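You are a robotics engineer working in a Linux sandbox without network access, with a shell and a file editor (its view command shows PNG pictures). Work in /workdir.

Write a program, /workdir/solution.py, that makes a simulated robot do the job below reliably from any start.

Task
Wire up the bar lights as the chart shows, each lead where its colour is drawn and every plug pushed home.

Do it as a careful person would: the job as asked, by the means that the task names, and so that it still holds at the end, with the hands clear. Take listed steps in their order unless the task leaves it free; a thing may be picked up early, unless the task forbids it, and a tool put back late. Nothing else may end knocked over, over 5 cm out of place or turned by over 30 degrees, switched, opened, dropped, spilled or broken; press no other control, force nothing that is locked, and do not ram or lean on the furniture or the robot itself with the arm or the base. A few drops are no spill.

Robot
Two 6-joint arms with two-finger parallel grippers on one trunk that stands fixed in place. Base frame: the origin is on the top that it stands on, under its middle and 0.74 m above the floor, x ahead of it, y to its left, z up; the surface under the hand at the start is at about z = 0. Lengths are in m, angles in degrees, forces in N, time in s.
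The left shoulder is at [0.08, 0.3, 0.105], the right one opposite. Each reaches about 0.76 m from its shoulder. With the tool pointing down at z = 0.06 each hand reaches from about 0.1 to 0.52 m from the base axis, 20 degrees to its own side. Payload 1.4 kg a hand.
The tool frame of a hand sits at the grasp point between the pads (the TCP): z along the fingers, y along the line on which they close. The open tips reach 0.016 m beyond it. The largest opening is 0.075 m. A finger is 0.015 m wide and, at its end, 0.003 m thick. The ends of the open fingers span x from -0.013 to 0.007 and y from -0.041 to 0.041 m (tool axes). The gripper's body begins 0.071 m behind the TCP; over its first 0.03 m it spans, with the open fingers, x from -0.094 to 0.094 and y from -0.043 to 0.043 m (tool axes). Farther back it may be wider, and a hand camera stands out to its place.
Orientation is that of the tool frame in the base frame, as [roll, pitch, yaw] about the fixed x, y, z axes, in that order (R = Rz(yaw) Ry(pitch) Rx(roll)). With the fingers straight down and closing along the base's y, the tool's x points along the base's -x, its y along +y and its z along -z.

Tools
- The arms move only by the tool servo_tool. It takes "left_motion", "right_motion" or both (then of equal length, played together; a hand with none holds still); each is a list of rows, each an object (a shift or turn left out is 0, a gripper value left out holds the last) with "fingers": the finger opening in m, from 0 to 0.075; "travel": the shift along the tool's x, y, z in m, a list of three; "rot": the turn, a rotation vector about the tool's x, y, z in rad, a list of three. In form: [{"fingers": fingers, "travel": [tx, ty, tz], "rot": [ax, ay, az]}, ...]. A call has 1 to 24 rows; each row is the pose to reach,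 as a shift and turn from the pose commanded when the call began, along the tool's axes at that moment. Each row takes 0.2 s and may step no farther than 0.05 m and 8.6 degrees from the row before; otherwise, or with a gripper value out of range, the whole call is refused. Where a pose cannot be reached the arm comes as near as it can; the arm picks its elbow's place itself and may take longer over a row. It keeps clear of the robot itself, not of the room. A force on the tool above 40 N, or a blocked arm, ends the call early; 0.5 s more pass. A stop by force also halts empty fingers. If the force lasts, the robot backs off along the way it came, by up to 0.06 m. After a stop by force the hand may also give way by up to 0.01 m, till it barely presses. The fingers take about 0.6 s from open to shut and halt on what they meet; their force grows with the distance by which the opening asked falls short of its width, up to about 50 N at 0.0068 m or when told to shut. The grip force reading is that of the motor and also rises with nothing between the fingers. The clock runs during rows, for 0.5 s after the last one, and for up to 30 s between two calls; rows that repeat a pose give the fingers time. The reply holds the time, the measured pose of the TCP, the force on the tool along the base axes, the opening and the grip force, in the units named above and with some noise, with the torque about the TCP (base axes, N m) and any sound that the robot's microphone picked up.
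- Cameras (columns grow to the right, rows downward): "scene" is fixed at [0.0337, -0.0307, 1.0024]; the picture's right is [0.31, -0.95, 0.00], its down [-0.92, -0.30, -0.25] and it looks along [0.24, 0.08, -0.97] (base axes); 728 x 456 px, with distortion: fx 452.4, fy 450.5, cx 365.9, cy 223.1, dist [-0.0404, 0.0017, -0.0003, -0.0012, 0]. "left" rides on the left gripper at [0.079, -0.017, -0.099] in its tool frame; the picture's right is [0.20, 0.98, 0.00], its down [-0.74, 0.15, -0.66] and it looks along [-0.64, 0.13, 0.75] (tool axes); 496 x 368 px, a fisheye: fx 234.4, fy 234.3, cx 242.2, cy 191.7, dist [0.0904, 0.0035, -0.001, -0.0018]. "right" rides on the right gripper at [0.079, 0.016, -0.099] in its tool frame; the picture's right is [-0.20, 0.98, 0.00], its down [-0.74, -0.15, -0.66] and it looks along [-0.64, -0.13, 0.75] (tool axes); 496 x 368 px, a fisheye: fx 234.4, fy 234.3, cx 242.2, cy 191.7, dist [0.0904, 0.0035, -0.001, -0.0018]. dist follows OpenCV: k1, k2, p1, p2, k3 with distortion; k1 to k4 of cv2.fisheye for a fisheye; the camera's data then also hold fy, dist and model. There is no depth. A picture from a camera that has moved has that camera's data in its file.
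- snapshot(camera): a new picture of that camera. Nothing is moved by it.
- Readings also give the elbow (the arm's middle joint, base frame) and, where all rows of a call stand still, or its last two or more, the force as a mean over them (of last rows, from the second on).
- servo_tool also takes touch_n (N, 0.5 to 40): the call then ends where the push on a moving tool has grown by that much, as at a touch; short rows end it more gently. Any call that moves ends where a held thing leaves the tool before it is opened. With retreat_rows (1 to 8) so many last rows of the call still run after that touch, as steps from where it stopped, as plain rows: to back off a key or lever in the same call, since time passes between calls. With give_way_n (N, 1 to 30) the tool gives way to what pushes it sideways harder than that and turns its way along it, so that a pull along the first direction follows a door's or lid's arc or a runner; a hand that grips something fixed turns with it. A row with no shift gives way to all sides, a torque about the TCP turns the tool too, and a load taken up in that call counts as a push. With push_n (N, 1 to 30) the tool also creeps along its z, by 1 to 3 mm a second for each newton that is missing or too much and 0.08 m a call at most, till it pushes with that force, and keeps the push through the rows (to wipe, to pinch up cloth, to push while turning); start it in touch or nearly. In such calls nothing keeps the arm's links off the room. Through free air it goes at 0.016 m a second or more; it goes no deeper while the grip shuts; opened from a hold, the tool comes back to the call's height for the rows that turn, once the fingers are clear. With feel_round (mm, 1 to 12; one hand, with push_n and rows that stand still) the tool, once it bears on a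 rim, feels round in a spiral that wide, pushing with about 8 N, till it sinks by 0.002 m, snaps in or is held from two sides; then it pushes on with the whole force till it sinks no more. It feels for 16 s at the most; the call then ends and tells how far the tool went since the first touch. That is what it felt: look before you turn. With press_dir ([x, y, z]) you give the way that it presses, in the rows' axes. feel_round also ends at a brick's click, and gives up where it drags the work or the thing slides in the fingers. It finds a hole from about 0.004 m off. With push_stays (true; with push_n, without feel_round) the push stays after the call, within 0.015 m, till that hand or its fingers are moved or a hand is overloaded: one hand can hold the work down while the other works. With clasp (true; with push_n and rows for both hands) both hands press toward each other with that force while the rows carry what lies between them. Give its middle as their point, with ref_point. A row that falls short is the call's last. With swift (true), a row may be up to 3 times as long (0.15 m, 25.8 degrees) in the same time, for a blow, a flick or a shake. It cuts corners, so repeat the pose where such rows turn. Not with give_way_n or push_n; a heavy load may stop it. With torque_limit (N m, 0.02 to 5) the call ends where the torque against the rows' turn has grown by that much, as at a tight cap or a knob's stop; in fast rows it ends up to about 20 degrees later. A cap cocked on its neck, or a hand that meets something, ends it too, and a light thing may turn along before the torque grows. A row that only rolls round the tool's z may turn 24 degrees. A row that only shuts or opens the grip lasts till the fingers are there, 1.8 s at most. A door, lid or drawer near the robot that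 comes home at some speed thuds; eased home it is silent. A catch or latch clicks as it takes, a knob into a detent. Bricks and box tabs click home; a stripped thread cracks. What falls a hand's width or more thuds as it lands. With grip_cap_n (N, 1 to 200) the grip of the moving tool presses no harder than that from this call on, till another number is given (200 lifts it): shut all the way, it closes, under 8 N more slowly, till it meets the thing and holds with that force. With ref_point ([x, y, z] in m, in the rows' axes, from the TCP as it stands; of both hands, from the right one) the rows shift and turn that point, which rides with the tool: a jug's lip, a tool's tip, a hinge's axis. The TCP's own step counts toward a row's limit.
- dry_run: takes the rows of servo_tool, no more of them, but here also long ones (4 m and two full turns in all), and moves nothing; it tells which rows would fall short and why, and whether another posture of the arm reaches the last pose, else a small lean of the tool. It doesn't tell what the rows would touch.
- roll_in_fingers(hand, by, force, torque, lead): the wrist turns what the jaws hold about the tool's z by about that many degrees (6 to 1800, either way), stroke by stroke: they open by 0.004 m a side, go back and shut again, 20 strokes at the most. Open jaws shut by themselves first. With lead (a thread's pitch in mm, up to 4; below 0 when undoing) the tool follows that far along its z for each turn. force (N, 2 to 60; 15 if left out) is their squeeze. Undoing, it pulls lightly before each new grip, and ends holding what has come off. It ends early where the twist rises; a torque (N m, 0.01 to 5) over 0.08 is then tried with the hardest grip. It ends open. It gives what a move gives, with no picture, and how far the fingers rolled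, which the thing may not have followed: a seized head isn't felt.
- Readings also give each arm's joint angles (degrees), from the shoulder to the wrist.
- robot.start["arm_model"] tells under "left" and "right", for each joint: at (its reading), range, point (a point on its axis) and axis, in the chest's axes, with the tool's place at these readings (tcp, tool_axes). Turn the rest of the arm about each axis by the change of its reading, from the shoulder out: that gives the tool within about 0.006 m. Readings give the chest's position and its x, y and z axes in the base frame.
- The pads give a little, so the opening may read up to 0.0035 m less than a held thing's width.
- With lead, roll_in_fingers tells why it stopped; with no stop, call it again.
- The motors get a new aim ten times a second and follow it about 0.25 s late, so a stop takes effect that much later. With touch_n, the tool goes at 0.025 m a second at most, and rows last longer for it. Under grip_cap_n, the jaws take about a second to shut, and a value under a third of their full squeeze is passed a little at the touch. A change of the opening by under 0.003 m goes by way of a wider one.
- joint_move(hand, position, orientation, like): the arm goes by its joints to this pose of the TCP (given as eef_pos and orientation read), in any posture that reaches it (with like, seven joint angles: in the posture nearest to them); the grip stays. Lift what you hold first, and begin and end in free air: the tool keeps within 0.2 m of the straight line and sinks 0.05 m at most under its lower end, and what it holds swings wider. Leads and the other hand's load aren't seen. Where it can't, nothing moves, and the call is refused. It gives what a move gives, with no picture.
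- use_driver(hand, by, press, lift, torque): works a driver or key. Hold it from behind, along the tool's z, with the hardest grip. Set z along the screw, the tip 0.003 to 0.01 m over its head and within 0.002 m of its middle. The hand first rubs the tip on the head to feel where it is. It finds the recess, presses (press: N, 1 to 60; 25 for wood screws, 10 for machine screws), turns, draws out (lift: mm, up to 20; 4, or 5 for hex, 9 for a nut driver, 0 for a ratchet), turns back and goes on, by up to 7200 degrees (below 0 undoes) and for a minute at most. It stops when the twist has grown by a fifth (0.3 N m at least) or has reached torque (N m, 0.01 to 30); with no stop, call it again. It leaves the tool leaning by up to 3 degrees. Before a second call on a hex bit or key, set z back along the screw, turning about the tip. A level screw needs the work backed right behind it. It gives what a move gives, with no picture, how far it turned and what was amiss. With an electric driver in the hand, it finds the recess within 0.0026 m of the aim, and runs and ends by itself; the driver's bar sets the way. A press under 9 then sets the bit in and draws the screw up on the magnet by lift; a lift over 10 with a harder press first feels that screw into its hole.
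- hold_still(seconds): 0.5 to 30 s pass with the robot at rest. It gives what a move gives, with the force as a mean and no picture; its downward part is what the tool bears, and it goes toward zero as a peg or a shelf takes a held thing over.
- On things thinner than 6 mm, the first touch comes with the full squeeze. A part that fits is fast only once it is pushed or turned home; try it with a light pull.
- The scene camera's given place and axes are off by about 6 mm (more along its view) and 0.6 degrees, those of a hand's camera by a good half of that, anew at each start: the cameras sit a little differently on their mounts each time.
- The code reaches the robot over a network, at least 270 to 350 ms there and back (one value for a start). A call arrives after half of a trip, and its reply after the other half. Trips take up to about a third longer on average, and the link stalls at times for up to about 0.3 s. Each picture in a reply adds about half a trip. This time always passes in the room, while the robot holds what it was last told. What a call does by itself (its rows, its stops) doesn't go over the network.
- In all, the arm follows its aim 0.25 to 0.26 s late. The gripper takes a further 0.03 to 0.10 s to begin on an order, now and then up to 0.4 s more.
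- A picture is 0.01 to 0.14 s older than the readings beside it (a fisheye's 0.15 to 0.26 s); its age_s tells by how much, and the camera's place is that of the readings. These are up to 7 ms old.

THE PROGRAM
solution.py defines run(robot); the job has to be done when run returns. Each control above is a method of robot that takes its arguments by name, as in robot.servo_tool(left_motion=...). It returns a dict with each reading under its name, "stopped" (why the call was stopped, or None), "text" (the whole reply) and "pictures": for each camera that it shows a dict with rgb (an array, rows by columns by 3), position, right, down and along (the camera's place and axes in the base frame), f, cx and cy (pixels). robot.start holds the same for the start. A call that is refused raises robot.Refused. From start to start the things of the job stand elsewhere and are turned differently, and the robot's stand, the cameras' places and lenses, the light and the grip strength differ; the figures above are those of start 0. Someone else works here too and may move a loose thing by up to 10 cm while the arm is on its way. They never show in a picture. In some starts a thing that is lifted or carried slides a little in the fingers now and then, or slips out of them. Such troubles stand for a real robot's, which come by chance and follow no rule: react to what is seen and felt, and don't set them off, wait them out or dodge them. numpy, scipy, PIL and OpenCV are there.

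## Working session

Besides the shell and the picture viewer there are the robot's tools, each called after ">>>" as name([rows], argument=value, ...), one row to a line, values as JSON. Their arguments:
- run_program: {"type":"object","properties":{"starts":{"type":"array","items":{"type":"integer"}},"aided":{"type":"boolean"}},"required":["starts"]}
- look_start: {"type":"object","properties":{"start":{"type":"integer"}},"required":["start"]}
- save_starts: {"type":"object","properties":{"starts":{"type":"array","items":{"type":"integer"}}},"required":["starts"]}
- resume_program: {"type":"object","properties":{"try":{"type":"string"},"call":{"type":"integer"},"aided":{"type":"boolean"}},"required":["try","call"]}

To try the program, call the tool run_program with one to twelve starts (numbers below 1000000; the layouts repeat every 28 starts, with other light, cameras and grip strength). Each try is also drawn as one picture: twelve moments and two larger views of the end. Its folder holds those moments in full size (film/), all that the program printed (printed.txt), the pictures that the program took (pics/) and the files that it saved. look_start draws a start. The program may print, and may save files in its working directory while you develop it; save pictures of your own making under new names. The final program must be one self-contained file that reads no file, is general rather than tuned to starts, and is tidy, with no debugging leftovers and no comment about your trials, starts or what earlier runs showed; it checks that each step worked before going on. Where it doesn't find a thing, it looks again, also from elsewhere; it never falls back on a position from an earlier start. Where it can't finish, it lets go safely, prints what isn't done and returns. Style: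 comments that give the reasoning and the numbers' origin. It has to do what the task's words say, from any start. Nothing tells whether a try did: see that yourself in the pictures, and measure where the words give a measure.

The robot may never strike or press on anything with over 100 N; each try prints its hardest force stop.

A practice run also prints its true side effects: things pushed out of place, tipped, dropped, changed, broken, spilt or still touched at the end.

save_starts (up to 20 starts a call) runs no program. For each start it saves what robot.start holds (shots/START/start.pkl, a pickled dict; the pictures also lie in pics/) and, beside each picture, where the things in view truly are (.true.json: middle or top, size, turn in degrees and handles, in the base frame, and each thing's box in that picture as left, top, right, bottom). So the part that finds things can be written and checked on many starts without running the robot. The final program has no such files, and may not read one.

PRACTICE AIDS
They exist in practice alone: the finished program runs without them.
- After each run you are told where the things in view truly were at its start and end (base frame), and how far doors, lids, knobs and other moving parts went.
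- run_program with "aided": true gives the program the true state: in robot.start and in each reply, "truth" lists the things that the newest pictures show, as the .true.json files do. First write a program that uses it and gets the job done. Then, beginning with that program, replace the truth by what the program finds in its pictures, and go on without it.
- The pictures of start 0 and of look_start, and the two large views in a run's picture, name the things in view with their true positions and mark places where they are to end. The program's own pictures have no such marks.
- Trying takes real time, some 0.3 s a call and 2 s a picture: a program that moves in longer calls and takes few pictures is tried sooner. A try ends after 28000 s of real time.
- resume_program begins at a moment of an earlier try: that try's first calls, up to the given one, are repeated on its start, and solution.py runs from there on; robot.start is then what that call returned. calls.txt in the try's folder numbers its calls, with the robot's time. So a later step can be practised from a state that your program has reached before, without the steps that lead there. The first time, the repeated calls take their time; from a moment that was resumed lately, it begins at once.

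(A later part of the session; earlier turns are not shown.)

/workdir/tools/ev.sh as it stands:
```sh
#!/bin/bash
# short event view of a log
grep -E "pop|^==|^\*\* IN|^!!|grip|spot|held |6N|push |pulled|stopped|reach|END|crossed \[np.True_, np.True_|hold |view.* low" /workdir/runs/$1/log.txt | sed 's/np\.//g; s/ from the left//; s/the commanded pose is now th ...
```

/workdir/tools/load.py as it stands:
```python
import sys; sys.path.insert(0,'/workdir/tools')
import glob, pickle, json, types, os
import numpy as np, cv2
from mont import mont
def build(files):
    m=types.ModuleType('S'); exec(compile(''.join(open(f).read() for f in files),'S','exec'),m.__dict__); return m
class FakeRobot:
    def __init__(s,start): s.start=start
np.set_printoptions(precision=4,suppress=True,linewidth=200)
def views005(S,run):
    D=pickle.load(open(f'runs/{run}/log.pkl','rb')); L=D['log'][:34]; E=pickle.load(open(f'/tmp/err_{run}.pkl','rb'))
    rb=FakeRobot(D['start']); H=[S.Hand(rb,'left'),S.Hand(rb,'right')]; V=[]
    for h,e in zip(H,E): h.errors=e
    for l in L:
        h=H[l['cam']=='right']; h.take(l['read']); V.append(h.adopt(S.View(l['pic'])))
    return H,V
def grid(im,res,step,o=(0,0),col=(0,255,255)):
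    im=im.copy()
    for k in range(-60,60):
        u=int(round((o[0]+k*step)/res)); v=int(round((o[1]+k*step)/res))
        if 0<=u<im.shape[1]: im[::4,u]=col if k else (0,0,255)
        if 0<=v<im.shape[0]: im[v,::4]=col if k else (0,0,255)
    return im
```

```bash
cd /workdir && cat src/d_vision.py src/d2_chart.py
```

```text
# ------------------------------------------------------------------ seeing sockets

def free_part(view):
    """1 where the view shows the room, 0 where it shows its own gripper."""
    if not hasattr(view, 'free'):
        view.free = view.hand.open_view(view.gap, 3).astype(np.float32)
    return view.free


def upright_grid(x, ys, zs):
    return np.stack(np.broadcast_arrays(x, ys[None, :], zs[:, None]), -1)


def ring_map(view, x, ys, zs):
    """How much each place of an upright plane looks like a socket (0 to 1): a dark hole in an even
    grey ring of 16 mm on an even face, which may be lighter or darker than the ring."""
    grid, step = upright_grid(x, ys, zs), abs(ys[1] - ys[0])
    image = np.log(view.sample(view.rgb.astype(np.float32), grid) + 25)
    half = int(0.0112 / step)
    radius = np.hypot(*np.mgrid[-half:half + 1, -half:half + 1]) * step
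    means, scatter = [], 0.004                                   # the floor stands for the grain
    for inner, outer in ((-1, 0.002), (0.004, 0.007), (0.009, 0.011)):
        zone = ((radius > inner) & (radius <= outer)).astype(np.float32)
        zone /= zone.sum()
        means.append(cv2.filter2D(image, -1, zone))
        if inner > 0:
            scatter = scatter + (cv2.filter2D(image**2, -1, zone) - means[-1] ** 2).mean(-1)
    hole, ring, face = means
    contrast = np.maximum((ring - hole).mean(-1), 0) * np.sqrt(((ring - face) ** 2).mean(-1))
    seen = cv2.erode(view.sample(free_part(view), grid), np.ones(radius.shape, np.uint8)) > 0.9
    return contrast / (contrast + scatter) * seen


def ring_ray(view, socket, reach=0.005):
    """The ray from a camera to the socket near a given place, or None where it shows none."""
    offsets = np.arange(-reach - 0.012, reach + 0.012, 0.0004)
    score = ring_map(view, socket[0], socket[1] + offsets, socket[2] + offsets)
    score *= np.hypot(offsets[None, :], offsets[:, None]) < reach
    if score.max() < 0.55:
        return None
    row, column = ndimage.center_of_mass(np.maximum(score - 0.85 * score.max(), 0))
    return unit(socket + [0, offsets[0] + 0.0004 * column, offsets[0] + 0.0004 * row] - view.p)


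def faces_front(view, point):
    """Whether a view is near and square enough to a device's front to make out its socket."""
    way = point - view.p
    return np.linalg.norm(way) < 0.42 and unit(way)[0] > 0.55 and way @ view.R[:, 2] > 0


def find_sockets(views):
    """The eight sockets from left to right, or None. Every view votes along its rays for the depth
    of the devices' fronts; the best plane's peaks are then triangulated one by one."""
    ys, zs, middle = np.arange(0.6, -0.6, -0.001), np.arange(-0.02, 0.1, 0.001), 0.46
    maps = [ring_map(v, middle, ys, zs) ** 2 for v in views]
    best = None
    for x in np.arange(0.40, 0.54, 0.002):
        votes = np.zeros((len(zs), len(ys)), np.float32)
        for view, scores in zip(views, maps):
            k = (middle - view.p[0]) / (x - view.p[0])
            shift = [(1 - k) * (ys[0] - view.p[1]) * 1000, (1 - k) * (view.p[2] - zs[0]) * 1000]
            votes += cv2.warpAffine(scores, np.c_[k * np.eye(2), shift], votes.shape[::-1],
                                    flags=cv2.INTER_LINEAR | cv2.WARP_INVERSE_MAP)
        votes = cv2.GaussianBlur(votes, (0, 0), 1.0)
        level = np.sort(votes, 1)[:, -40:].sum(1).argmax()      # the sockets are all at one height
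        line = votes[max(level - 4, 0):level + 5].max(0)
        peaks = np.flatnonzero(line == ndimage.maximum_filter1d(line, 61))
        peaks = np.sort(peaks[np.argsort(-line[peaks])[:8]])
        if best is None or line[peaks].sum() > best[0]:
            best = line[peaks].sum(), [np.array([x, ys[i], zs[level]]) for i in peaks]
    sockets = []
    for guess in best[1]:
        sights = [(v.p, ring_ray(v, guess, 0.007)) for v in views if faces_front(v, guess)]
        sights = [s for s in sights if s[1] is not None]
        if len(sights) < 2:
            return None
        # A ray square to the front, through the guess, holds the depth where the views are alike.
        origins, rays = map(np.array, zip(*sights))
        hits = origins + rays * ((guess[0] - origins[:, 0]) / rays[:, 0])[:, None]
        wide = np.linalg.norm(rays - rays.mean(0), axis=1).max() > 0.15
        sockets.append(crossing(origins, rays) if wide else hits.mean(0))
    sockets = np.array(sockets)
    dimmer = -np.diff(sockets[2:6, 1])                           # the dimmer's four are evenly spaced
    return sockets if len(sockets) == 8 and np.ptp(dimmer) < 0.004 else None


# ------------------------------------------------------------------ seeing plugs

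TRACE_STEP = 0.004                       # a cable's thickness


def colour_map(view, colour):
    """How surely each pixel has a lead's colour (0 to 1), from its ratios of red and blue to green.
    The limits lie about midway between the leads and the brown table or the grey things."""
    maps = view.__dict__.setdefault('colour_maps', {})
    if colour not in maps:
        r, g, b = np.moveaxis(np.log(view.rgb.astype(np.float32) + 12), -1, 0)
        margin = {'red': np.minimum(r - g - 0.62, r - b - 0.62),
                  'green': np.minimum(g - r - 0.16, g - b - 0.1),
                  'blue': np.minimum(b - r - 0.36, b - g - 0.18),
                  'yellow': np.minimum(g - b - 0.5, 0.32 - np.abs(r - g - 0.18))}[colour]
        maps[colour] = np.clip(0.5 + margin / 0.3, 0, 1)
    return maps[colour]


def others_map(view, colour):
    return np.max([colour_map(view, other) for other in COLOURS if other != colour], axis=0)


def body_map(view, colour):
    """The colour map with the cuts mended that other leads' cables make where they cross in front."""
    maps = view.__dict__.setdefault('body_maps', {})
    if colour not in maps:
        own, others = colour_map(view, colour), others_map(view, colour)
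        closed = cv2.morphologyEx(own, cv2.MORPH_CLOSE, np.ones((19, 19), np.uint8))
        maps[colour] = np.maximum(own, np.minimum(closed, cv2.dilate(others, np.ones((3, 3), np.uint8))))
    return maps[colour]


# The start of a plug's cable: points on it, TRACE_STEP apart, and the places along the lead (counted
# forward from the body's middle) where another strand lies over it.
Cable = collections.namedtuple('Cable', 'path covered')
NO_CABLE = Cable(np.empty((0, 3)), np.empty(0))


def resting_height(dip):
    """How high a plug's middle lies when its springy cable holds the tail up by `dip` degrees. It
    rests on its front rim, or on its pin."""
    cos, sin = np.cos(np.radians(dip)), np.abs(np.sin(np.radians(dip)))
    return BODY_LENGTH / 2 * sin + np.maximum(BODY_RADIUS * cos, PIN_RADIUS * cos + PIN_LENGTH['red'] * sin)


class Plug:
    """A plug's body: its middle and the way its pin points."""

    def __init__(self, colour, centre, axis, score=0.0, view=None, cable=NO_CABLE):
        self.colour, self.centre, self.axis = colour, centre, axis
        self.score, self.view, self.cable = score, view, cable

    @property
    def heading(self):
        return heading_of(self.axis)

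    @property
    def dip(self):
        return float(np.degrees(np.arcsin(-self.axis[2])))

    @property
    def front(self):
        return self.centre + self.axis * BODY_LENGTH / 2

    @property
    def floor(self):
        """The height of the table under it."""
        return self.centre[2] - resting_height(self.dip)

    def covered_behind(self, at):
        """Whether a strand lies over the lead so close behind a place that it would be lifted with
        it and hang on the fingers."""
        return bool((np.abs(self.cable.covered - (at - 0.028)) < 0.032).any())

    def hanging_from(self, at):
        """The plug as it would be with its cable straight from the place `at` on, or None if the
        cable isn't known well beyond that place."""
        path, k = self.cable.path, round((BOOT_END - at) / TRACE_STEP)
        if k + 3 >= len(path):
            return None
        axis = unit(path[k - 2] - path[k + 2])
        return Plug(self.colour, (path[k] - at * axis) * [1, 1, 0] + (self.floor + BODY_RADIUS) * Z, axis)


def nearest(plugs, place, reach):
    """The plug nearest to a place, or None if there is none within `reach` of it."""
    return min((plug for plug in plugs if distance(plug.centre, place) < reach),
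               key=lambda plug: distance(plug.centre, place), default=None)


def outline(eye, centre, axis):
    """Points on the silhouette of a plug's body as seen from `eye`, and their outward normals.
    Takes arrays of plugs; the points run along the last axis but one."""
    sight = unit(centre - eye)
    across = unit(np.cross(axis, sight))
    onward = np.cross(sight, across)                             # the axis as it looks from the eye
    squash = np.abs((axis * sight).sum(-1, keepdims=True))       # the end faces look like ellipses
    points, normals = [], []
    for end in (1, -1):
        middle = centre + end * axis * BODY_LENGTH / 2
        rim = end * onward * squash + np.sign((axis * sight).sum(-1, keepdims=True)) * (
            -end * sight * np.sqrt(1 - squash**2))
        for angle in np.radians([-62, -42, -24, -8, 8, 24, 42, 62]):
            c, s = np.cos(angle), np.sin(angle)
            points.append(middle + BODY_RADIUS * (c * rim + s * across))
            normals.append(unit(end * c * onward + s * squash * across))
        for k in np.linspace(-0.42, 0.42, 7):
            points.append(centre + axis * k * BODY_LENGTH + end * BODY_RADIUS * across)
            normals.append(end * across)
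    return np.stack(points, -2), np.stack(normals, -2)


def plug_scores(view, colour, centre, axis):
    """How well arrays of supposed plugs fit a view (up to 1), and how much of each it shows."""
    colours, free = body_map(view, colour), free_part(view)
    points, normals = outline(view.p, centre, axis)
    inside = view.sample(colours, points - 0.0018 * normals)
    outside = view.sample(colours, points + 0.0022 * normals)
    shown = view.sample(free, points)
    # Just beyond the outline the boot has the lead's colour and the metal pin hasn't.
    beyond = np.array([0.0015, 0.003, 0.0045])[:, None]
    pin, boot = (view.sample(colours, points[:, k:k + 2].mean(1)[:, None]
                             + normals[:, k:k + 2].mean(1)[:, None] * beyond).mean(1) for k in (3, 18))
    filled = view.sample(colours, centre[:, None] + axis[:, None] * np.array([[-0.009], [0], [0.009]]))
    edge = (inside * (1 - 0.7 * outside)).mean(1)
    return 0.6 * edge + 0.2 * filled.mean(1) + 0.2 * (boot - pin), shown.mean(1)


def fit_outline(view, colour, pose_of, spread):
    """Fit the body's outline to the coloured patch in a view. `pose_of` gives the middle and axis for
    some parameters, which start at 0 and are expected within `spread`. Returns the parameters and the
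    share of the visible outline that ends on an edge."""
    spread = np.asarray(spread, float)
    params, share = np.zeros(len(spread)), 0.0
    pixel = distance(pose_of(params)[0], view.p) / view.focal[0]
    for search in np.maximum([0.003, 0.003, 0.002, 0.0015, 0.0012, 0.0012], 2 * pixel):
        points, normals = outline(view.p, *pose_of(params))
        depth = np.linspace(-search - 0.001, search + 0.001, 33)
        probes = points[:, None] + normals[:, None] * depth[:, None]
        profile = view.sample(body_map(view, colour), probes)
        usable = view.sample(free_part(view), probes)[:, 12:21].min(1) > 0.5
        fall = np.maximum(profile[:, :-1] - profile[:, 1:], 0) ** 2
        edge = fall @ (depth[:-1] + depth[1:]) / 2 / (fall.sum(1) + 1e-9)
        good = usable & (profile[:, :12].max(1) - profile[:, -12:].min(1) > 0.5)
        slopes = [((outline(view.p, *pose_of(params + d))[0] - points) * normals).sum(1) / d.sum()
                  for d in np.diag(spread * 0.01)]
        J, miss = np.array(slopes).T[good], edge[good]
        weight = 1 / (0.0004**2 * (1 + (miss / (0.4 * search)) ** 2))
        params += np.linalg.solve(J.T * weight @ J + np.diag(spread**-2),
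                                  J.T * weight @ miss - params * spread**-2)
        share = (np.abs(miss) < max(0.0008, 1.3 * pixel)).sum() / max(usable.sum(), 8)
    return params, share


def trace_cable(view, colour, centre, axis):
    """The first 0.18 m of a plug's cable, as far as the view shows it."""
    own, others = colour_map(view, colour), others_map(view, colour)
    strand = cv2.GaussianBlur(own * free_part(view), (0, 0), 1.2)
    path, heading, seen = [centre + BOOT_END * axis], heading_of(-axis), 1
    turns = np.arange(-40.0, 41, 5)
    while len(path) < min(46, seen + 12):
        ways = along_heading(heading + turns)
        # Looking two steps ahead and shying at turns keeps it on its own strand at a crossing.
        probes = path[-1] + ways[:, None] * [[TRACE_STEP], [2 * TRACE_STEP]]
        strength = view.sample(strand, probes).mean(1)
        best = (strength - 0.003 * np.abs(turns)).argmax()
        if strength[best] > 0.4:
            seen = len(path) + 1
        elif view.sample(others, probes).max() > 0.6:            # under another lead it goes straight on
            best = len(turns) // 2
        else:
            break
        path.append(path[-1] + TRACE_STEP * ways[best])
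        heading += turns[best]
    # Another lead that lies on top shows its colour on this one's middle line. The lead's own other
    # end shows on both sides of it, and having been moved last it is likely to be on top.
    known = np.r_[BODY_LENGTH / 2, BOOT_END - TRACE_STEP * np.arange(len(path))]
    places = np.arange(known[0], known[-1], -0.002)
    line = np.array([np.interp(-places, -known, part) for part in np.transpose([centre + known[0] * axis] + path)]).T
    aside = 0.01 * np.cross(Z, unit(np.gradient(line, axis=0)))
    beside = ndimage.maximum_filter1d(view.sample(own, np.array([line + aside, line - aside])), 9).min(0)
    return Cable(np.array(path[:seen]), places[np.maximum(view.sample(others, line[None])[0], beside) > 0.6])


def plugs_on_table(view, colour, front_x):
    """Plugs of one colour that lie on the table in this view, best first."""
    mask = body_map(view, colour) * free_part(view) > 0.5
    thickness = ndimage.distance_transform_edt(mask)
    rows, columns = np.nonzero((thickness >= 2) & (thickness > 0.75 * ndimage.maximum_filter(thickness, 5)))
    if not len(rows):
        return []
    spots = view.on_plane(np.c_[columns, rows], 2, BODY_RADIUS)
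    reach = distance(spots, view.p)
    radius = thickness[rows, columns] * reach / view.focal[0]
    likely = ((spots - view.p) @ view.R[:, 2] > 0) & (reach < 0.5)
    likely &= (spots[:, 0] > 0.07) & (spots[:, 0] < front_x + 0.04)    # between the arms' feet and the devices
    likely &= (radius > 0.0036) & (radius < 0.016)               # a cable is 2 mm in radius
    cells = np.unique(np.round(spots[likely] / 0.002), axis=0) * 0.002
    if not len(cells):
        return []
    cells = cells[::len(cells) // 600 + 1]
    cells[:, 2] = BODY_RADIUS
    headings = np.arange(0, 360, 15.0)
    centre = np.repeat(cells, len(headings), 0)
    axis = np.tile(along_heading(headings), (len(cells), 1))
    score, shown = plug_scores(view, colour, centre, axis)
    score[shown < 0.7] = 0
    plugs = []
    for _ in range(5):
        i = score.argmax()
        if score[i] < 0.5:
            break

        def pose_of(d, c=centre[i], h=heading_of(axis[i])):
            return c + [d[0], d[1], 0], along_heading(h + d[2])

        params, share = fit_outline(view, colour, pose_of, [0.005, 0.005, 15])
        c, a = pose_of(params)
        fits = plug_scores(view, colour, np.array([c, c]), np.array([a, -a]))[0]
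        if share > 0.45 and fits.max() > 0.6 and all(np.linalg.norm(c - p.centre) > 0.01 for p in plugs):
            a = a if fits[0] > fits[1] else -a
            plugs.append(Plug(colour, c, a, float(fits.max()), view, trace_cable(view, colour, c, a)))
        offset = centre - centre[i]
        score[(np.abs(offset @ a) < 0.02) & (np.abs(offset @ np.cross(Z, a)) < 0.008)] = 0
    return sorted(plugs, key=lambda p: -p.score)


def seen_closer(view, plug, above):
    """A plug as a near, slanting view shows it, or None where that doesn't. Such a view tells best
    where it lies across the fingers, and by how short it looks, whether its tail is raised. `above`
    is the same plug seen from overhead."""
    steep = (above.centre - above.view.p) / (above.centre - above.view.p)[2]
    dips, along, across = (a.ravel() for a in np.meshgrid(
        np.arange(0.0, 33, 8), np.arange(-0.012, 0.0121, 0.002), np.arange(-0.006, 0.0061, 0.002)))
    ahead = along_heading(plug.heading)
    centres = (above.centre + np.outer(resting_height(dips) + plug.floor - above.centre[2], steep)
               + np.outer(along, ahead) + np.outer(across, np.cross(Z, ahead)))
    scores, shown = plug_scores(view, plug.colour, centres, along_heading(plug.heading, dips))
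    # A plug also looks short when another lead hides part of it.
    flat = np.argmax(scores - dips)
    rim, outward = outline(view.p, centres[flat], ahead)
    hidden = view.sample(others_map(view, plug.colour), (rim - 0.001 * outward)[None]).mean() > 0.06
    best = flat if hidden else np.argmax(scores - 0.001 * (dips + np.abs(dips - plug.dip)))
    if scores[best] < 0.45 or shown[best] < 0.6:
        return None

    def pose_of(d):
        return centres[best] + [d[0], d[1], 0], along_heading(plug.heading + d[2], dips[best] + d[3])

    params, share = fit_outline(view, plug.colour, pose_of, [0.003, 0.003, 3, 5 if dips[best] else 0.01])
    note('   closer', round(scores[best], 2), dips[best], params[:2] * 1000, params[2:], share) #DEV
    if share < 0.3:
        return None
    # The two lines of sight cross at the plug's height. An arm may take the table for 6 mm lower than
    # it is, which by the slanting view alone would put the plug 12 mm too far out.
    centre, axis = pose_of(params)
    slanting = (centre - view.p) / (centre - view.p)[2]
    height, spread = resting_height(dips[best] + params[3]), slanting - steep
    centre = centre + slanting * (height - centre[2])
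    apart = above.centre + steep * (height - above.centre[2]) - centre
    rise = np.clip(apart @ spread / (spread @ spread + 0.2), -0.003, 0.008)
    return Plug(plug.colour, centre + rise * slanting, axis, plug.score, view, above.cable)


def is_gone(view, plug):
    """Whether a view shows the plug's place without its colour."""
    body = plug.centre + np.outer(np.linspace(-0.012, 0.012, 7), plug.axis) + 0.005 * np.arange(3)[:, None, None] * Z
    return view.sample(body_map(view, plug.colour), body).mean() < 0.1 and view.sample(free_part(view), body).mean() > 0.7


def snagged_lead(view):
    """The colour of another lead that hangs on the fingers or on their plug, or None. Only such a
    cable shows in front of them, where it covers 100 pixels and more."""
    lens = view.hand.mounted_lens()
    solid = ndimage.binary_erosion(free_part(view) == 0, iterations=8).astype(np.uint8)
    cv2.circle(solid, lens.pixels(view.held.centre).round().astype(int).tolist(), 10, 1, -1)
    rows, columns = np.indices(solid.shape)
    solid[distance(np.stack([columns, rows], -1), lens.pixels(FINGERTIP)) > 45] = 0
    covered = {colour: ndimage.binary_opening(colour_map(view, colour) > 0.5, np.ones((3, 3)))[solid > 0].sum()
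               for colour in COLOURS if colour != view.held.colour}
    note('   snag', *[int(n) for n in covered.values()]) #DEV
    return max(covered, key=covered.get) if max(covered.values()) > 70 else None


def measure_held(view, held):
    """The plug in the fingers as this view shows it, in tool axes, or None. The pads fix it sideways,
    but it may have slid or tipped between them. The camera sees it almost from behind: the top of
    its front rim shows between the fingers, and the lower half of its rear rim beside the cable."""
    centre, axis = view.tool_p + view.tool_R @ held.centre, view.tool_R @ held.axis
    above = np.cross(axis, view.tool_R[:, 1])
    points, normals = outline(view.p, centre, axis)
    rises = np.arange(-0.006, 0.0061, 0.0001)
    found = []
    for rim, count in ((slice(2, 6), 3), (slice(15, 23), 3)):
        def colour_at(*offsets):
            return np.mean([view.sample(colour_map(view, held.colour), points[rim] + offset * normals[rim]
                                        + rises[:, None, None] * above) for offset in offsets], axis=0)

        edges = colour_at(-0.0004, -0.001, -0.002) - colour_at(0.0004, 0.001, 0.002)
        # The cable hides part of the rim, so the clearest points count most.
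        strength = 0.7 * np.sort(edges)[:, -count:].mean(1) + 0.3 * edges.mean(1)
        note('   rim', rises[strength.argmax()] * 1000, strength.max()) #DEV
        if strength.max() < 0.5 or not 3 < strength.argmax() < len(rises) - 4:
            return None
        weight = np.maximum(strength - 0.9 * strength.max(), 0)
        found.append(rises @ weight / weight.sum())
    # A plug that is farther forward looks higher. One end lay on the table when it was gripped, so
    # the first 2 mm of such a shift are more likely than a rise of both ends.
    sight = unit(centre - view.p)
    slope = -(sight @ above) / (sight @ axis)
    forward = np.clip(0.6 * min(found) / slope, -0.002, 0.002)
    front, rear = np.array(found) - slope * forward
    return Plug(held.colour, held.centre + view.tool_R.T @ (forward * axis + (front + rear) / 2 * above),
                view.tool_R.T @ unit(BODY_LENGTH * axis + (front - rear) * above), view=view)


def standing_out(view, colour, place):
    """How far the plug in a socket is short of home, or None where the view shows no plug there."""
    shorts = np.arange(-0.003, 0.017, 0.001)
    centres = place - np.outer(shorts + BODY_LENGTH / 2, X)
    scores = plug_scores(view, colour, centres, np.tile(X, (len(shorts), 1)))[0]
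    best = scores.argmax()
    params, share = fit_outline(view, colour, lambda d: (centres[best] + d, X), [0.004, 0.002, 0.0005])
    note('   standing out', colour, round(scores[best], 2), (shorts[best] - params[0]) * 1000, params * 1000, share) #DEV
    return shorts[best] - params[0] if scores[best] > 0.45 and share > 0.25 else None


class Clutter:
    """Where leads lie on a patch of the table or hang over it, by the newest views that show each
    place. A cable in the air is where two views agree on it; by one view alone it is taken to lie on
    the table. With a `plug` given, its own body is left out, and the air is searched too."""

    def __init__(self, views, low, high, step, plug=None):
        self.low, self.step = low[:2], step
        heights = np.arange(0.002, 0.04 if plug else 0.003, 0.004)
        grid = np.stack(np.meshgrid(np.arange(low[0], high[0], step), np.arange(low[1], high[1], step),
                                    heights, indexing='ij'), -1)
        points = grid.reshape(len(grid), -1, 3)
        filled = np.ones((len(COLOURS),) + points.shape[:2], bool)
        count, moves = np.zeros(points.shape[:2], int), np.zeros(points.shape[:2], int)
        for k, view in enumerate(views):
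            way = points - view.p
            reach = np.linalg.norm(way, axis=-1)
            shown = (reach < 0.33) & (way[..., 2] < -0.4 * reach)
            shown &= (count == 0) | (count == 1) & (moves == view.moves)
            if not shown.any() or any(distance(view.p, newer.p) < 0.03 for newer in views[:k]):
                continue
            at = view.pixels(points).astype(np.float32)
            shown &= cv2.remap(free_part(view), at, None, cv2.INTER_LINEAR) > 0.9
            for layer, colour in zip(filled, COLOURS):
                mask = cv2.dilate(colour_map(view, colour), np.ones((3, 3), np.uint8))
                if plug and plug.colour == colour:
                    ends = view.pixels(plug.centre + np.outer([-0.016, 0.009], plug.axis)).round().astype(int)
                    width = (2 * BODY_RADIUS + 0.007) * view.focal[0] / distance(plug.centre, view.p)
                    cv2.line(mask, *ends.tolist(), 0, int(width))
                layer &= ~shown | (cv2.remap(mask, at, None, cv2.INTER_LINEAR) > 0.5)
            count += shown
            moves[shown] = view.moves
        count, filled = count.reshape(grid.shape[:3]), filled.reshape((-1,) + grid.shape[:3])
        self.maps = (filled & (count >= np.where(heights < 0.003, 1, 2))).any(-1)
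        self.unseen = count[..., 0] == 0

    def at(self, points, except_colour=None):
        """1 for points with a lead over or under them, 0 for bare ones, and a little for unseen ones."""
        cells = np.clip(np.round((points[..., :2] - self.low) / self.step), 0, np.subtract(self.unseen.shape, 1))
        cells = tuple(np.moveaxis(cells.astype(int), -1, 0))
        leads = self.maps[[colour != except_colour for colour in COLOURS]].any(0)
        return np.maximum(leads[cells], 0.03 * self.unseen[cells])


# ------------------------------------------------------------------ reading the chart

def read_chart(views, front_x):
    """The colours of the eight lead ends on the chart from left to right, or None. The chart draws
    the devices in the order in which they stand, with the leads hanging from them; so a level line
    just below the devices crosses all eight ends, with bare paper between them."""
    ys, zs = np.arange(0.45, -0.45, -0.001), np.arange(0.06, 0.28, 0.002)
    eight_ends = re.compile(r'p{6}' + 8 * r'\.{0,5}([0-3]{2,16})\.{0,5}p{3,}')
    votes = collections.Counter()
    for view, slant in itertools.product(views, np.arange(-0.12, 0.121, 0.02)):
        # The chart stands about 0.23 m behind the sockets; one that is turned looks slanted.
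        grid = upright_grid(front_x + 0.23, ys, zs) + slant * ys[:, None] * Z
        image = np.log(view.sample(view.rgb, grid) + 12.0)
        middle = image[:, 250:-250].reshape(-1, 3)
        image -= np.median(middle[middle.min(1) >= np.percentile(middle.min(1), 75)], axis=0)
        r, g, b = np.moveaxis(image, -1, 0)                      # now relative to the paper's colour
        inks = np.array([r - np.maximum(g, b) - 0.22, g - np.maximum(r, b) - 0.1,
                         b - np.maximum(r, g) - 0.12, np.minimum(r, g) - b - 0.22])
        marks = np.where(image.min(-1) > -0.35, 'p', '.')
        marks[inks.max(0) > 0] = inks.argmax(0).astype(str)[inks.max(0) > 0]
        for found in filter(None, (eight_ends.search(''.join(line)) for line in marks)):
            ends = tuple(COLOURS[int(max(run, key=run.count))] for run in found.groups())
            votes[ends] += all(ends.count(colour) == 2 for colour in COLOURS)
    note('chart', votes) #DEV
    ends, count = max(votes.items(), key=lambda vote: vote[1], default=(None, 0))
    return ends if count >= max(5, 0.8 * votes.total()) else None
```

```bash
cd /workdir && tools/ev.sh 024_start132 160 | grep -v "push 17.*True\|6N\|held True" | head -150; cat tools/L.py | head -80; cat tools/tr.py
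```

```text
== socket 6 (yellow) try 0 plug [0.385 0.125 0.006] -67.842 
 grip left [-0.005, 35.0, 0.0, 0.0, 0.03] 0.0 trace 15 cov [] dip 0 v20 | hold [ 0.735 0. -0.089] 35.068 table -0.358 gap 11.4
** IN socket 6 (yellow) True
== socket 7 (yellow) try 0 plug [0.44 0.135 0.006] -73.708 
 grip left [-0.038, 35.0, 12.0, 0.0, 0.03] 1.86 trace 18 cov [] dip 0 v20 | hold [34.9 0. -2. ] 34.485 table -1.526 gap 1.2
 ** call 74 133.2 ['stopped: stopped in row 8 (left hand): the held thing left the tool; ']
!! SETBACK the plug slipped out of the fingers
== search yellow [0.44 0.132 0.008]
== socket 7 (yellow) try 2 plug [0.468 0.173 0.006] -0.281 
!! SETBACK the plug isn't where it was
== socket 3 (red) try 0 plug [0.366 0.051 0.006] 102.282 
 grip right [-0.005, 35.0, -12.0, 0.0, 0.03] 0.12 trace 15 cov [] dip 0 v47 | hold [ 1.2 0. -2.6] 34.856 table -0.174 gap 11.3
** IN socket 3 (red) True
== search yellow [0.468 0.173 0.006]
== socket 7 (yellow) try 4 plug [0.468 0.18 0.006] -5.361 
!! SETBACK the plug isn't where it was
== socket 1 (red) try 0 plug [0.312 0.061 0.006] 73.693 
 grip right [-0.07, 20.0, 0.0, 0.0, 0.03] 1.93 trace 45 cov [-30] dip 0 v47 | hold [62. 0. 19.7] 19.834 table 0.601 gap 2.0
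 crossed [True_, True_] 0.06
 grip left [-0.005, 35.0, 0.0, 0.0, 0.03] 0.0 trace 13 cov [] dip 0 v81 | hold [1.1 0. 3.7] 34.86 table -0.179 gap 11.6
 spot [0.33 0.24 0.006] 60.0 68.462 0.31
** IN socket 1 (red) True
== search yellow [0.468 0.18 0.006]
== socket 7 (yellow) try 6 plug [0.486 0.175 0.006] 14.545 
!! SETBACK the plug isn't where it was
== socket 2 (green) try 0 plug [0.243 0.125 0.006] -78.328 
 grip left [0.002, 20.0, 0.0, 0.0, 0.03] 2.08 trace 46 cov [-72] dip 0 v109 | hold [-8.4 0. 0.6] 19.906 table 1.605 gap 11.6
 grip left [-0.008, 35.0, 0.0, 0.0, 0.021] 0.3 trace 15 cov [-68] dip 0 v115 | hold [4.2 0. 0.6] 35.282 table 1.193 gap 11.2
 spot [0.27 0.18 0.006] -75.0 -76.307 0.19
 crossed [True_, True_] 0.04
** IN socket 2 (green) True
== socket 4 (green) try 0 plug [0.295 0.134 0.006] -88.138 
 grip left [-0.038, 20.0, 0.0, 0.0, 0.03] 1.74 trace 16 cov [-14] dip 0 v115 | hold [31.3 0. 11.3] 19.92 table 0.814 gap 2.6
 crossed [True_, True_] 0.05
 grip left [-0.005, 35.0, 0.0, 0.0, 0.03] 0.0 trace 17 cov [] dip 0 v126 | hold [ 0.204 0. -0.008] 34.763 table 0.482 gap 11.4
 spot [0.31 0.08 0.006] -30.0 -51.684 0.2
** IN socket 4 (green) True
== socket 7 (yellow) try 7 plug [0.485 0.179 0.006] 177.514 
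!! SETBACK the plug isn't where it was
== socket 7 (yellow) try 8 plug [0.491 0.179 0.006] 170.169 
!! SETBACK no hand can get at the plug
== search yellow [0.492 0.179 0.006]
== socket 7 (yellow) try 10 plug [0.489 0.177 0.006] 166.436 
!! SETBACK the plug isn't where it was
== search yellow [0.489 0.177 0.006]
== socket 7 (yellow) try 12 plug [0.488 0.176 0.006] 166.486 
!! SETBACK the plug isn't where it was
== search yellow [0.488 0.176 0.006]
== socket 8 (blue) try 0 plug [ 0.223 -0.029 0.006] 119.967 
 grip right [-0.005, 35.0, 0.0, 0.0, 0.03] 0.0 trace 14 cov [] dip 0 v169 | hold [ 0.608 0. -0.056] 34.914 table 1.661 gap 11.6
** IN socket 8 (blue) True
== socket 5 (blue) try 0 plug [ 0.183 -0.048 0.006] 120.645 
 grip right [-0.005, 35.0, 0.0, 0.0, 0.03] 0.0 trace 6 cov [] dip 0 v175 | hold [ 0.168 0. -0.113] 35.292 table 1.575 gap 11.1
** IN socket 5 (blue) True
== socket 7 (yellow) try 14 plug [0.488 0.182 0.006] 13.617 
!! SETBACK the plug isn't where it was
== search yellow [0.488 0.182 0.006]
== socket 7 (yellow) try 16 plug [0.489 0.179 0.006] 12.9 
!! SETBACK the plug isn't where it was
== search yellow [0.489 0.179 0.006]
== inspect
END real 1321.424 cpu 197.429 MB 856
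import sys; sys.path.insert(0,'/workdir/tools')
from load import *
def note(*a): pass
def mod(verbose=False):
    S=build(['src/'+f+'.py' for f in ('a_geom','0_const','b_hand','c_calib','d_vision','d2_chart','e_job')])
    S.note=(lambda *a: print(*a)) if verbose else note; S.keep=S.show=S.jlog=note; return S
def rundir(r): return sorted(glob.glob(f'/workdir/runs/{r}'if 'start' in r else f'/workdir/runs/{r}*'))[-1]
def records(r,upto=10**9,only=None):
    f=open(rundir(r)+'/log.pkl','rb'); i=0
    while i<upto:
        try: d=pickle.load(f)
        except Exception: return
        if only is None or i in only: d['i']=i; yield d
        i+=1
def hands(S,r):
    st=pickle.load(open(rundir(r)+'/start.pkl','rb')); rb=FakeRobot(st); return rb,[S.Hand(rb,'left'),S.Hand(rb,'right')]
def view(S,d,H):
    v=S.View.__new__(S.View); v.__dict__.update(d); v.rgb=cv2.imdecode(d['png'],1); del v.png; v.hand=H[d['hand']=='right']
    v.hand.errors=d['errors']; v.held=d['held'] and S.Plug(*d['held']); return v
if __name__=='__main__':   # L.py run mode idx...
    mode=sys.argv[2]; idx=[]
    for a in sys.argv[3:]: idx+=list(range(int(a.split('-')[0]),int(a.split('-')[-1])+1))
    D={d['i']:d for d in records(sys.argv[1],max(idx)+1,set(idx))}; ims=[]
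    sc={'z':2.0,'m':1.5,'f':0.8,'b':1.5,'s':0.53}[mode]; idx=[i for i in idx if i in D]
    for i in idx:
        im=cv2.imdecode(D[i]['png'],1)[...,::-1]
        if mode=='z': im=im[80:240,145:345]
        if mode=='m': im=im[20:250,112:378]
        ims.append(cv2.resize(im[::-1,::-1],None,fx=sc,fy=sc,interpolation=cv2.INTER_CUBIC if sc>1 else cv2.INTER_AREA))
    mont(ims,{'z':4,'m':4,'f':4,'b':2,'s':6}[mode],'/workdir/v/a.png',1,[f"{i} {D[i]['hand'][0]} {D[i]['tag']}" for i in idx])
import sys; sys.path.insert(0,'/workdir/tools')
from L import *
# truth track of plugs of a colour through a run
last={}
for d in records(sys.argv[1]):
    if not d['truth']: continue
    out=[]
    for n,c in d['truth']:
        if sys.argv[2] in n:
            c=np.array(c)*1000
            if n not in last or np.linalg.norm(last[n]-c)>1.0:
                out.append(f"{n}={c.round(1).tolist()}"); last[n]=c
    if out: print(d['i'],d['tag'],d['call'],*out)
```

```bash
cd /workdir && python3 tools/tr.py 024_start132 yellow | head -30; grep -n "" runs/024_start132/log.txt | sed -n 1,140p | cut -c1-200 | grep -v "near\|rim\|loose" | sed -n 20,100p; ls runs/024_start132
```

```text
0 survey 3 yellow plug=[384.0, 124.0, 7.0] yellow plug=[426.0, 142.0, 7.0]
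1 survey 5 yellow plug=[384.0, 124.0, 7.0] yellow plug=[426.0, 142.0, 7.0]
2 survey 7 yellow plug=[384.0, 124.0, 7.0] yellow plug=[426.0, 142.0, 7.0]
3 survey 9 yellow plug=[384.0, 124.0, 7.0] yellow plug=[426.0, 142.0, 7.0]
4 survey 11 yellow plug=[384.0, 124.0, 7.0] yellow plug=[426.0, 142.0, 7.0]
5 survey 13 yellow plug=[384.0, 124.0, 7.0] yellow plug=[426.0, 142.0, 7.0]
6 survey 15 yellow plug=[384.0, 124.0, 7.0] yellow plug=[426.0, 142.0, 7.0]
7 survey 17 yellow plug=[384.0, 124.0, 7.0] yellow plug=[426.0, 142.0, 7.0]
8 survey 19 yellow plug=[384.0, 124.0, 7.0] yellow plug=[426.0, 142.0, 7.0]
9 survey 23 yellow plug=[384.0, 124.0, 7.0] yellow plug=[426.0, 142.0, 7.0]
10 survey 25 yellow plug=[384.0, 124.0, 7.0] yellow plug=[426.0, 142.0, 7.0]
11 survey 27 yellow plug=[384.0, 124.0, 7.0] yellow plug=[426.0, 142.0, 7.0]
12 survey 29 yellow plug=[384.0, 124.0, 7.0] yellow plug=[426.0, 142.0, 7.0]
13 survey 31 yellow plug=[384.0, 124.0, 7.0] yellow plug=[426.0, 142.0, 7.0]
14 survey 33 yellow plug=[384.0, 124.0, 7.0] yellow plug=[426.0, 142.0, 7.0]
15 survey 35 yellow plug=[384.0, 124.0, 7.0] yellow plug=[426.0, 142.0, 7.0]
16 survey 37 yellow plug=[384.0, 124.0, 7.0] yellow plug=[426.0, 142.0, 7.0]
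17 survey 39 yellow plug=[384.0, 124.0, 7.0] yellow plug=[426.0, 142.0, 7.0]
18 look 42 yellow plug=[384.0, 124.0, 7.0] yellow plug=[426.0, 142.0, 7.0]
19 look 44 yellow plug=[384.0, 124.0, 7.0] yellow plug=[426.0, 142.0, 7.0]
20 low 46 yellow plug=[384.0, 124.0, 7.0] yellow plug=[426.0, 142.0, 7.0]
21 look 50 yellow plug=[379.0, 125.0, 62.0] yellow plug=[426.0, 142.0, 7.0]
22 look 52 yellow plug=[402.0, -6.0, 74.0] yellow plug=[440.0, 131.0, 6.0]
23 look 65 yellow plug=[435.0, -48.0, 39.0] yellow plug=[440.0, 131.0, 7.0]
24 look 67 yellow plug=[435.0, -48.0, 39.0] yellow plug=[440.0, 131.0, 7.0]
25 look 69 yellow plug=[435.0, -48.0, 39.0] yellow plug=[440.0, 131.0, 7.0]
26 look 77 yellow plug=[435.0, -48.0, 39.0] yellow plug=[510.0, 178.0, 7.0]
27 look 80 yellow plug=[435.0, -48.0, 39.0] yellow plug=[510.0, 178.0, 7.0]
28 look 82 yellow plug=[435.0, -48.0, 39.0] yellow plug=[510.0, 178.0, 7.0]
29 look 84 yellow plug=[435.0, -48.0, 39.0] yellow plug=[510.0, 178.0, 7.0]
40:  lifted  t=90.8 c=49 p=[374.8 138.1  73.3] lag=[ 0.8 -2.2  3.2] F=[-0.6 -0.4 -4.5] gap=0.0114
41:  [view 21 l look c=50] [373.5 138.1  73.2]
43:   snag 0 0 0
44:  [view 22 l look c=52] [386.6  -6.2  83.8]
48:   ring [ 0.    -0.491 -0.098]
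49:   held True [ 2. -0.  1.] 38.338
57:    6N [-8.2 -2.5  0.6] [-8.7  3.6 -1.7] False
58:      ** call 61 108.2 ['heard: snap']
59:    push 17 [-1.38  -0.852  1.345] [-1.7  1.2 -0.3] True [ 0.153 -0.554  0.099]
60:  [view 23 l look c=65] [419.3 -47.9 102.8]
62:   standing out yellow 0.95 1.442 [ 0.558 -0.154  0.011] 0.6
63:** IN socket 6 from the left (yellow) True
64:== socket 7 from the left (yellow) try 0 plug [0.44  0.135 0.006] -73.708 
65:  grip left [-0.008, 35.0, 12.0, 18.0, 0.021] 4.14 trace 14 cov [14, 8, 2, -4, -10, -16] dip 0
66:  [view 24 l look c=67] [438.1 124.7 115.9]
68:  grip left [-0.038, 35.0, 12.0, 0.0, 0.03] 2.06 trace 18 cov [] dip 0
69:  [view 25 l look c=69] [410.  170.2  79.8]
71:   closer 0.93 0.0 [ 1.108 -0.997] [-2.1 -0. ] 0.567
72:  grip left [-0.038, 35.0, 12.0, 0.0, 0.03] 1.86 trace 18 cov [] dip 0
73:  low     t=126.8 c=70 p=[419.2 173.6  39.1] lag=[ 0.1  0.3 -2.5] F=[ 0.2 -0.8  2. ] gap=0.03
74:  down    t=128.6 c=71 p=[419.5 174.3  18.9] lag=[-5.3  4.2 -9. ] F=[-5.7  0.8  1.7] gap=0.03
75:   tip [424.2 172.    2.5] off [-2.9 -1.  -1.8]
76:  shut    t=130.8 c=73 p=[418.8 175.7  16.7] lag=[-4.1  3.1 -9.4] F=[-0.8  0.5  3.3] gap=0.0012
77:   hold [34.9  0.  -2. ] 34.485 table -1.526 gap 1.2
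78:   crossed [np.False_, np.False_] 0.05
79:      ** call 74 133.2 ['stopped: stopped in row 8 (left hand): the held thing left the tool; the commanded pose is now the measured one']
80:  lifted  t=133.2 c=74 p=[392.9 217.9  43.3] lag=[0. 0. 0.] F=[0.9 0.9 1.3] gap=0.0001
81:!! SETBACK the plug slipped out of the fingers
82:  [view 26 l look c=77] [382.7 214.6  81.8]
84:== search yellow [0.44  0.132 0.008]
85:      ** resync left
86:  [view 27 l look c=80] [392.2  26.  120.9]
88:  [view 28 l look c=82] [341.4 134.9 118.3]
90:  [view 29 l look c=84] [401.1 243.8 121. ]
92:  [view 30 l look c=86] [370.8 -23.2 119. ]
94:  [view 31 l look c=88] [264.2  23.8 129.1]
96:  [view 32 l look c=90] [239.2 224.1 129.6]
98:  [view 33 l look c=92] [200.9  59.5 120.5]
100:  [view 34 l look c=94] [332.1 393.1 129.5]
102:  [view 35 r look c=97] [375.8  28.5 122.7]
104:  [view 36 r look c=99] [393.1 -23.8 117.7]
106:  [view 37 r look c=101] [263.6 -24.  126. ]
108:  [view 38 r look c=103] [ 344.1 -133.7  117.9]
110:  [view 39 r look c=105] [205.5 -53.3 119.4]
112:  [view 40 r look c=107] [ 403.6 -244.4  121. ]
114:  [view 41 r look c=109] [ 243.3 -222.7  131. ]
116:  [view 42 r look c=111] [ 329.3 -395.2  133.4]
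118:== socket 7 from the left (yellow) try 2 plug [0.468 0.173 0.006] -0.281 
119:  grip left None inf trace 7 cov [] dip 0
120:  [view 43 l look c=114] [438.7 168.4 114.7]
122:!! SETBACK the plug isn't where it was
123:  [view 44 l look c=116] [438.6 168.4 114.7]
125:== socket 3 from the left (red) try 0 plug [0.366 0.051 0.006] 102.282 
126:  grip right [-0.005, 35.0, -12.0, 0.0, 0.03] 0.22 trace 46 cov [-98] dip 0
127:  [view 45 r look c=119] [369.2  44.3 115.7]
129:  grip right [-0.005, 35.0, -12.0, 0.0, 0.03] 0.4 trace 15 cov [] dip 0
130:  [view 46 r look c=121] [359.6  34.   77.9]
132:   closer 0.95 0.0 [-0.561  1.146] [-0.287  0.   ] 0.867
133:  grip right [-0.005, 35.0, -12.0, 0.0, 0.03] 0.12 trace 15 cov [] dip 0
134:  low     t=226.7 c=122 p=[367.7  36.   40.9] lag=[-1.6 -0.4 -3. ] F=[-0.5  0.9  0.9] gap=0.0303
135:  [view 47 r low c=123] [368.9  37.7  41.3]
136:   closer 0.86 0.0 [0.411 1.193] [0.007 0.   ] 0.767
137:  down    t=229.1 c=124 p=[367.9  36.5  20.2] lag=[ -5.4  -6.8 -12.4] F=[1.3 0.2 4.3] gap=0.0303
138:   tip [370.3  41.2   3.9] off [-2.  -0.2 -0.7]
139:  shut    t=231.3 c=126 p=[365.7  34.5  18. ] lag=[ -2.8  -4.9 -11.7] F=[-1.8 -1.4  2.9] gap=0.0113
140:   hold [ 1.2  0.  -2.6] 34.856 table -0.174 gap 11.3
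calls.txt
film
film.png
joints.pkl
log.pkl
log.txt
pics
printed.txt
solution.py
start.pkl
```

```bash
cd /workdir && python3 tools/L.py 024_start132 b 18 24 25 26 43 29
```

```text
(no output)
```

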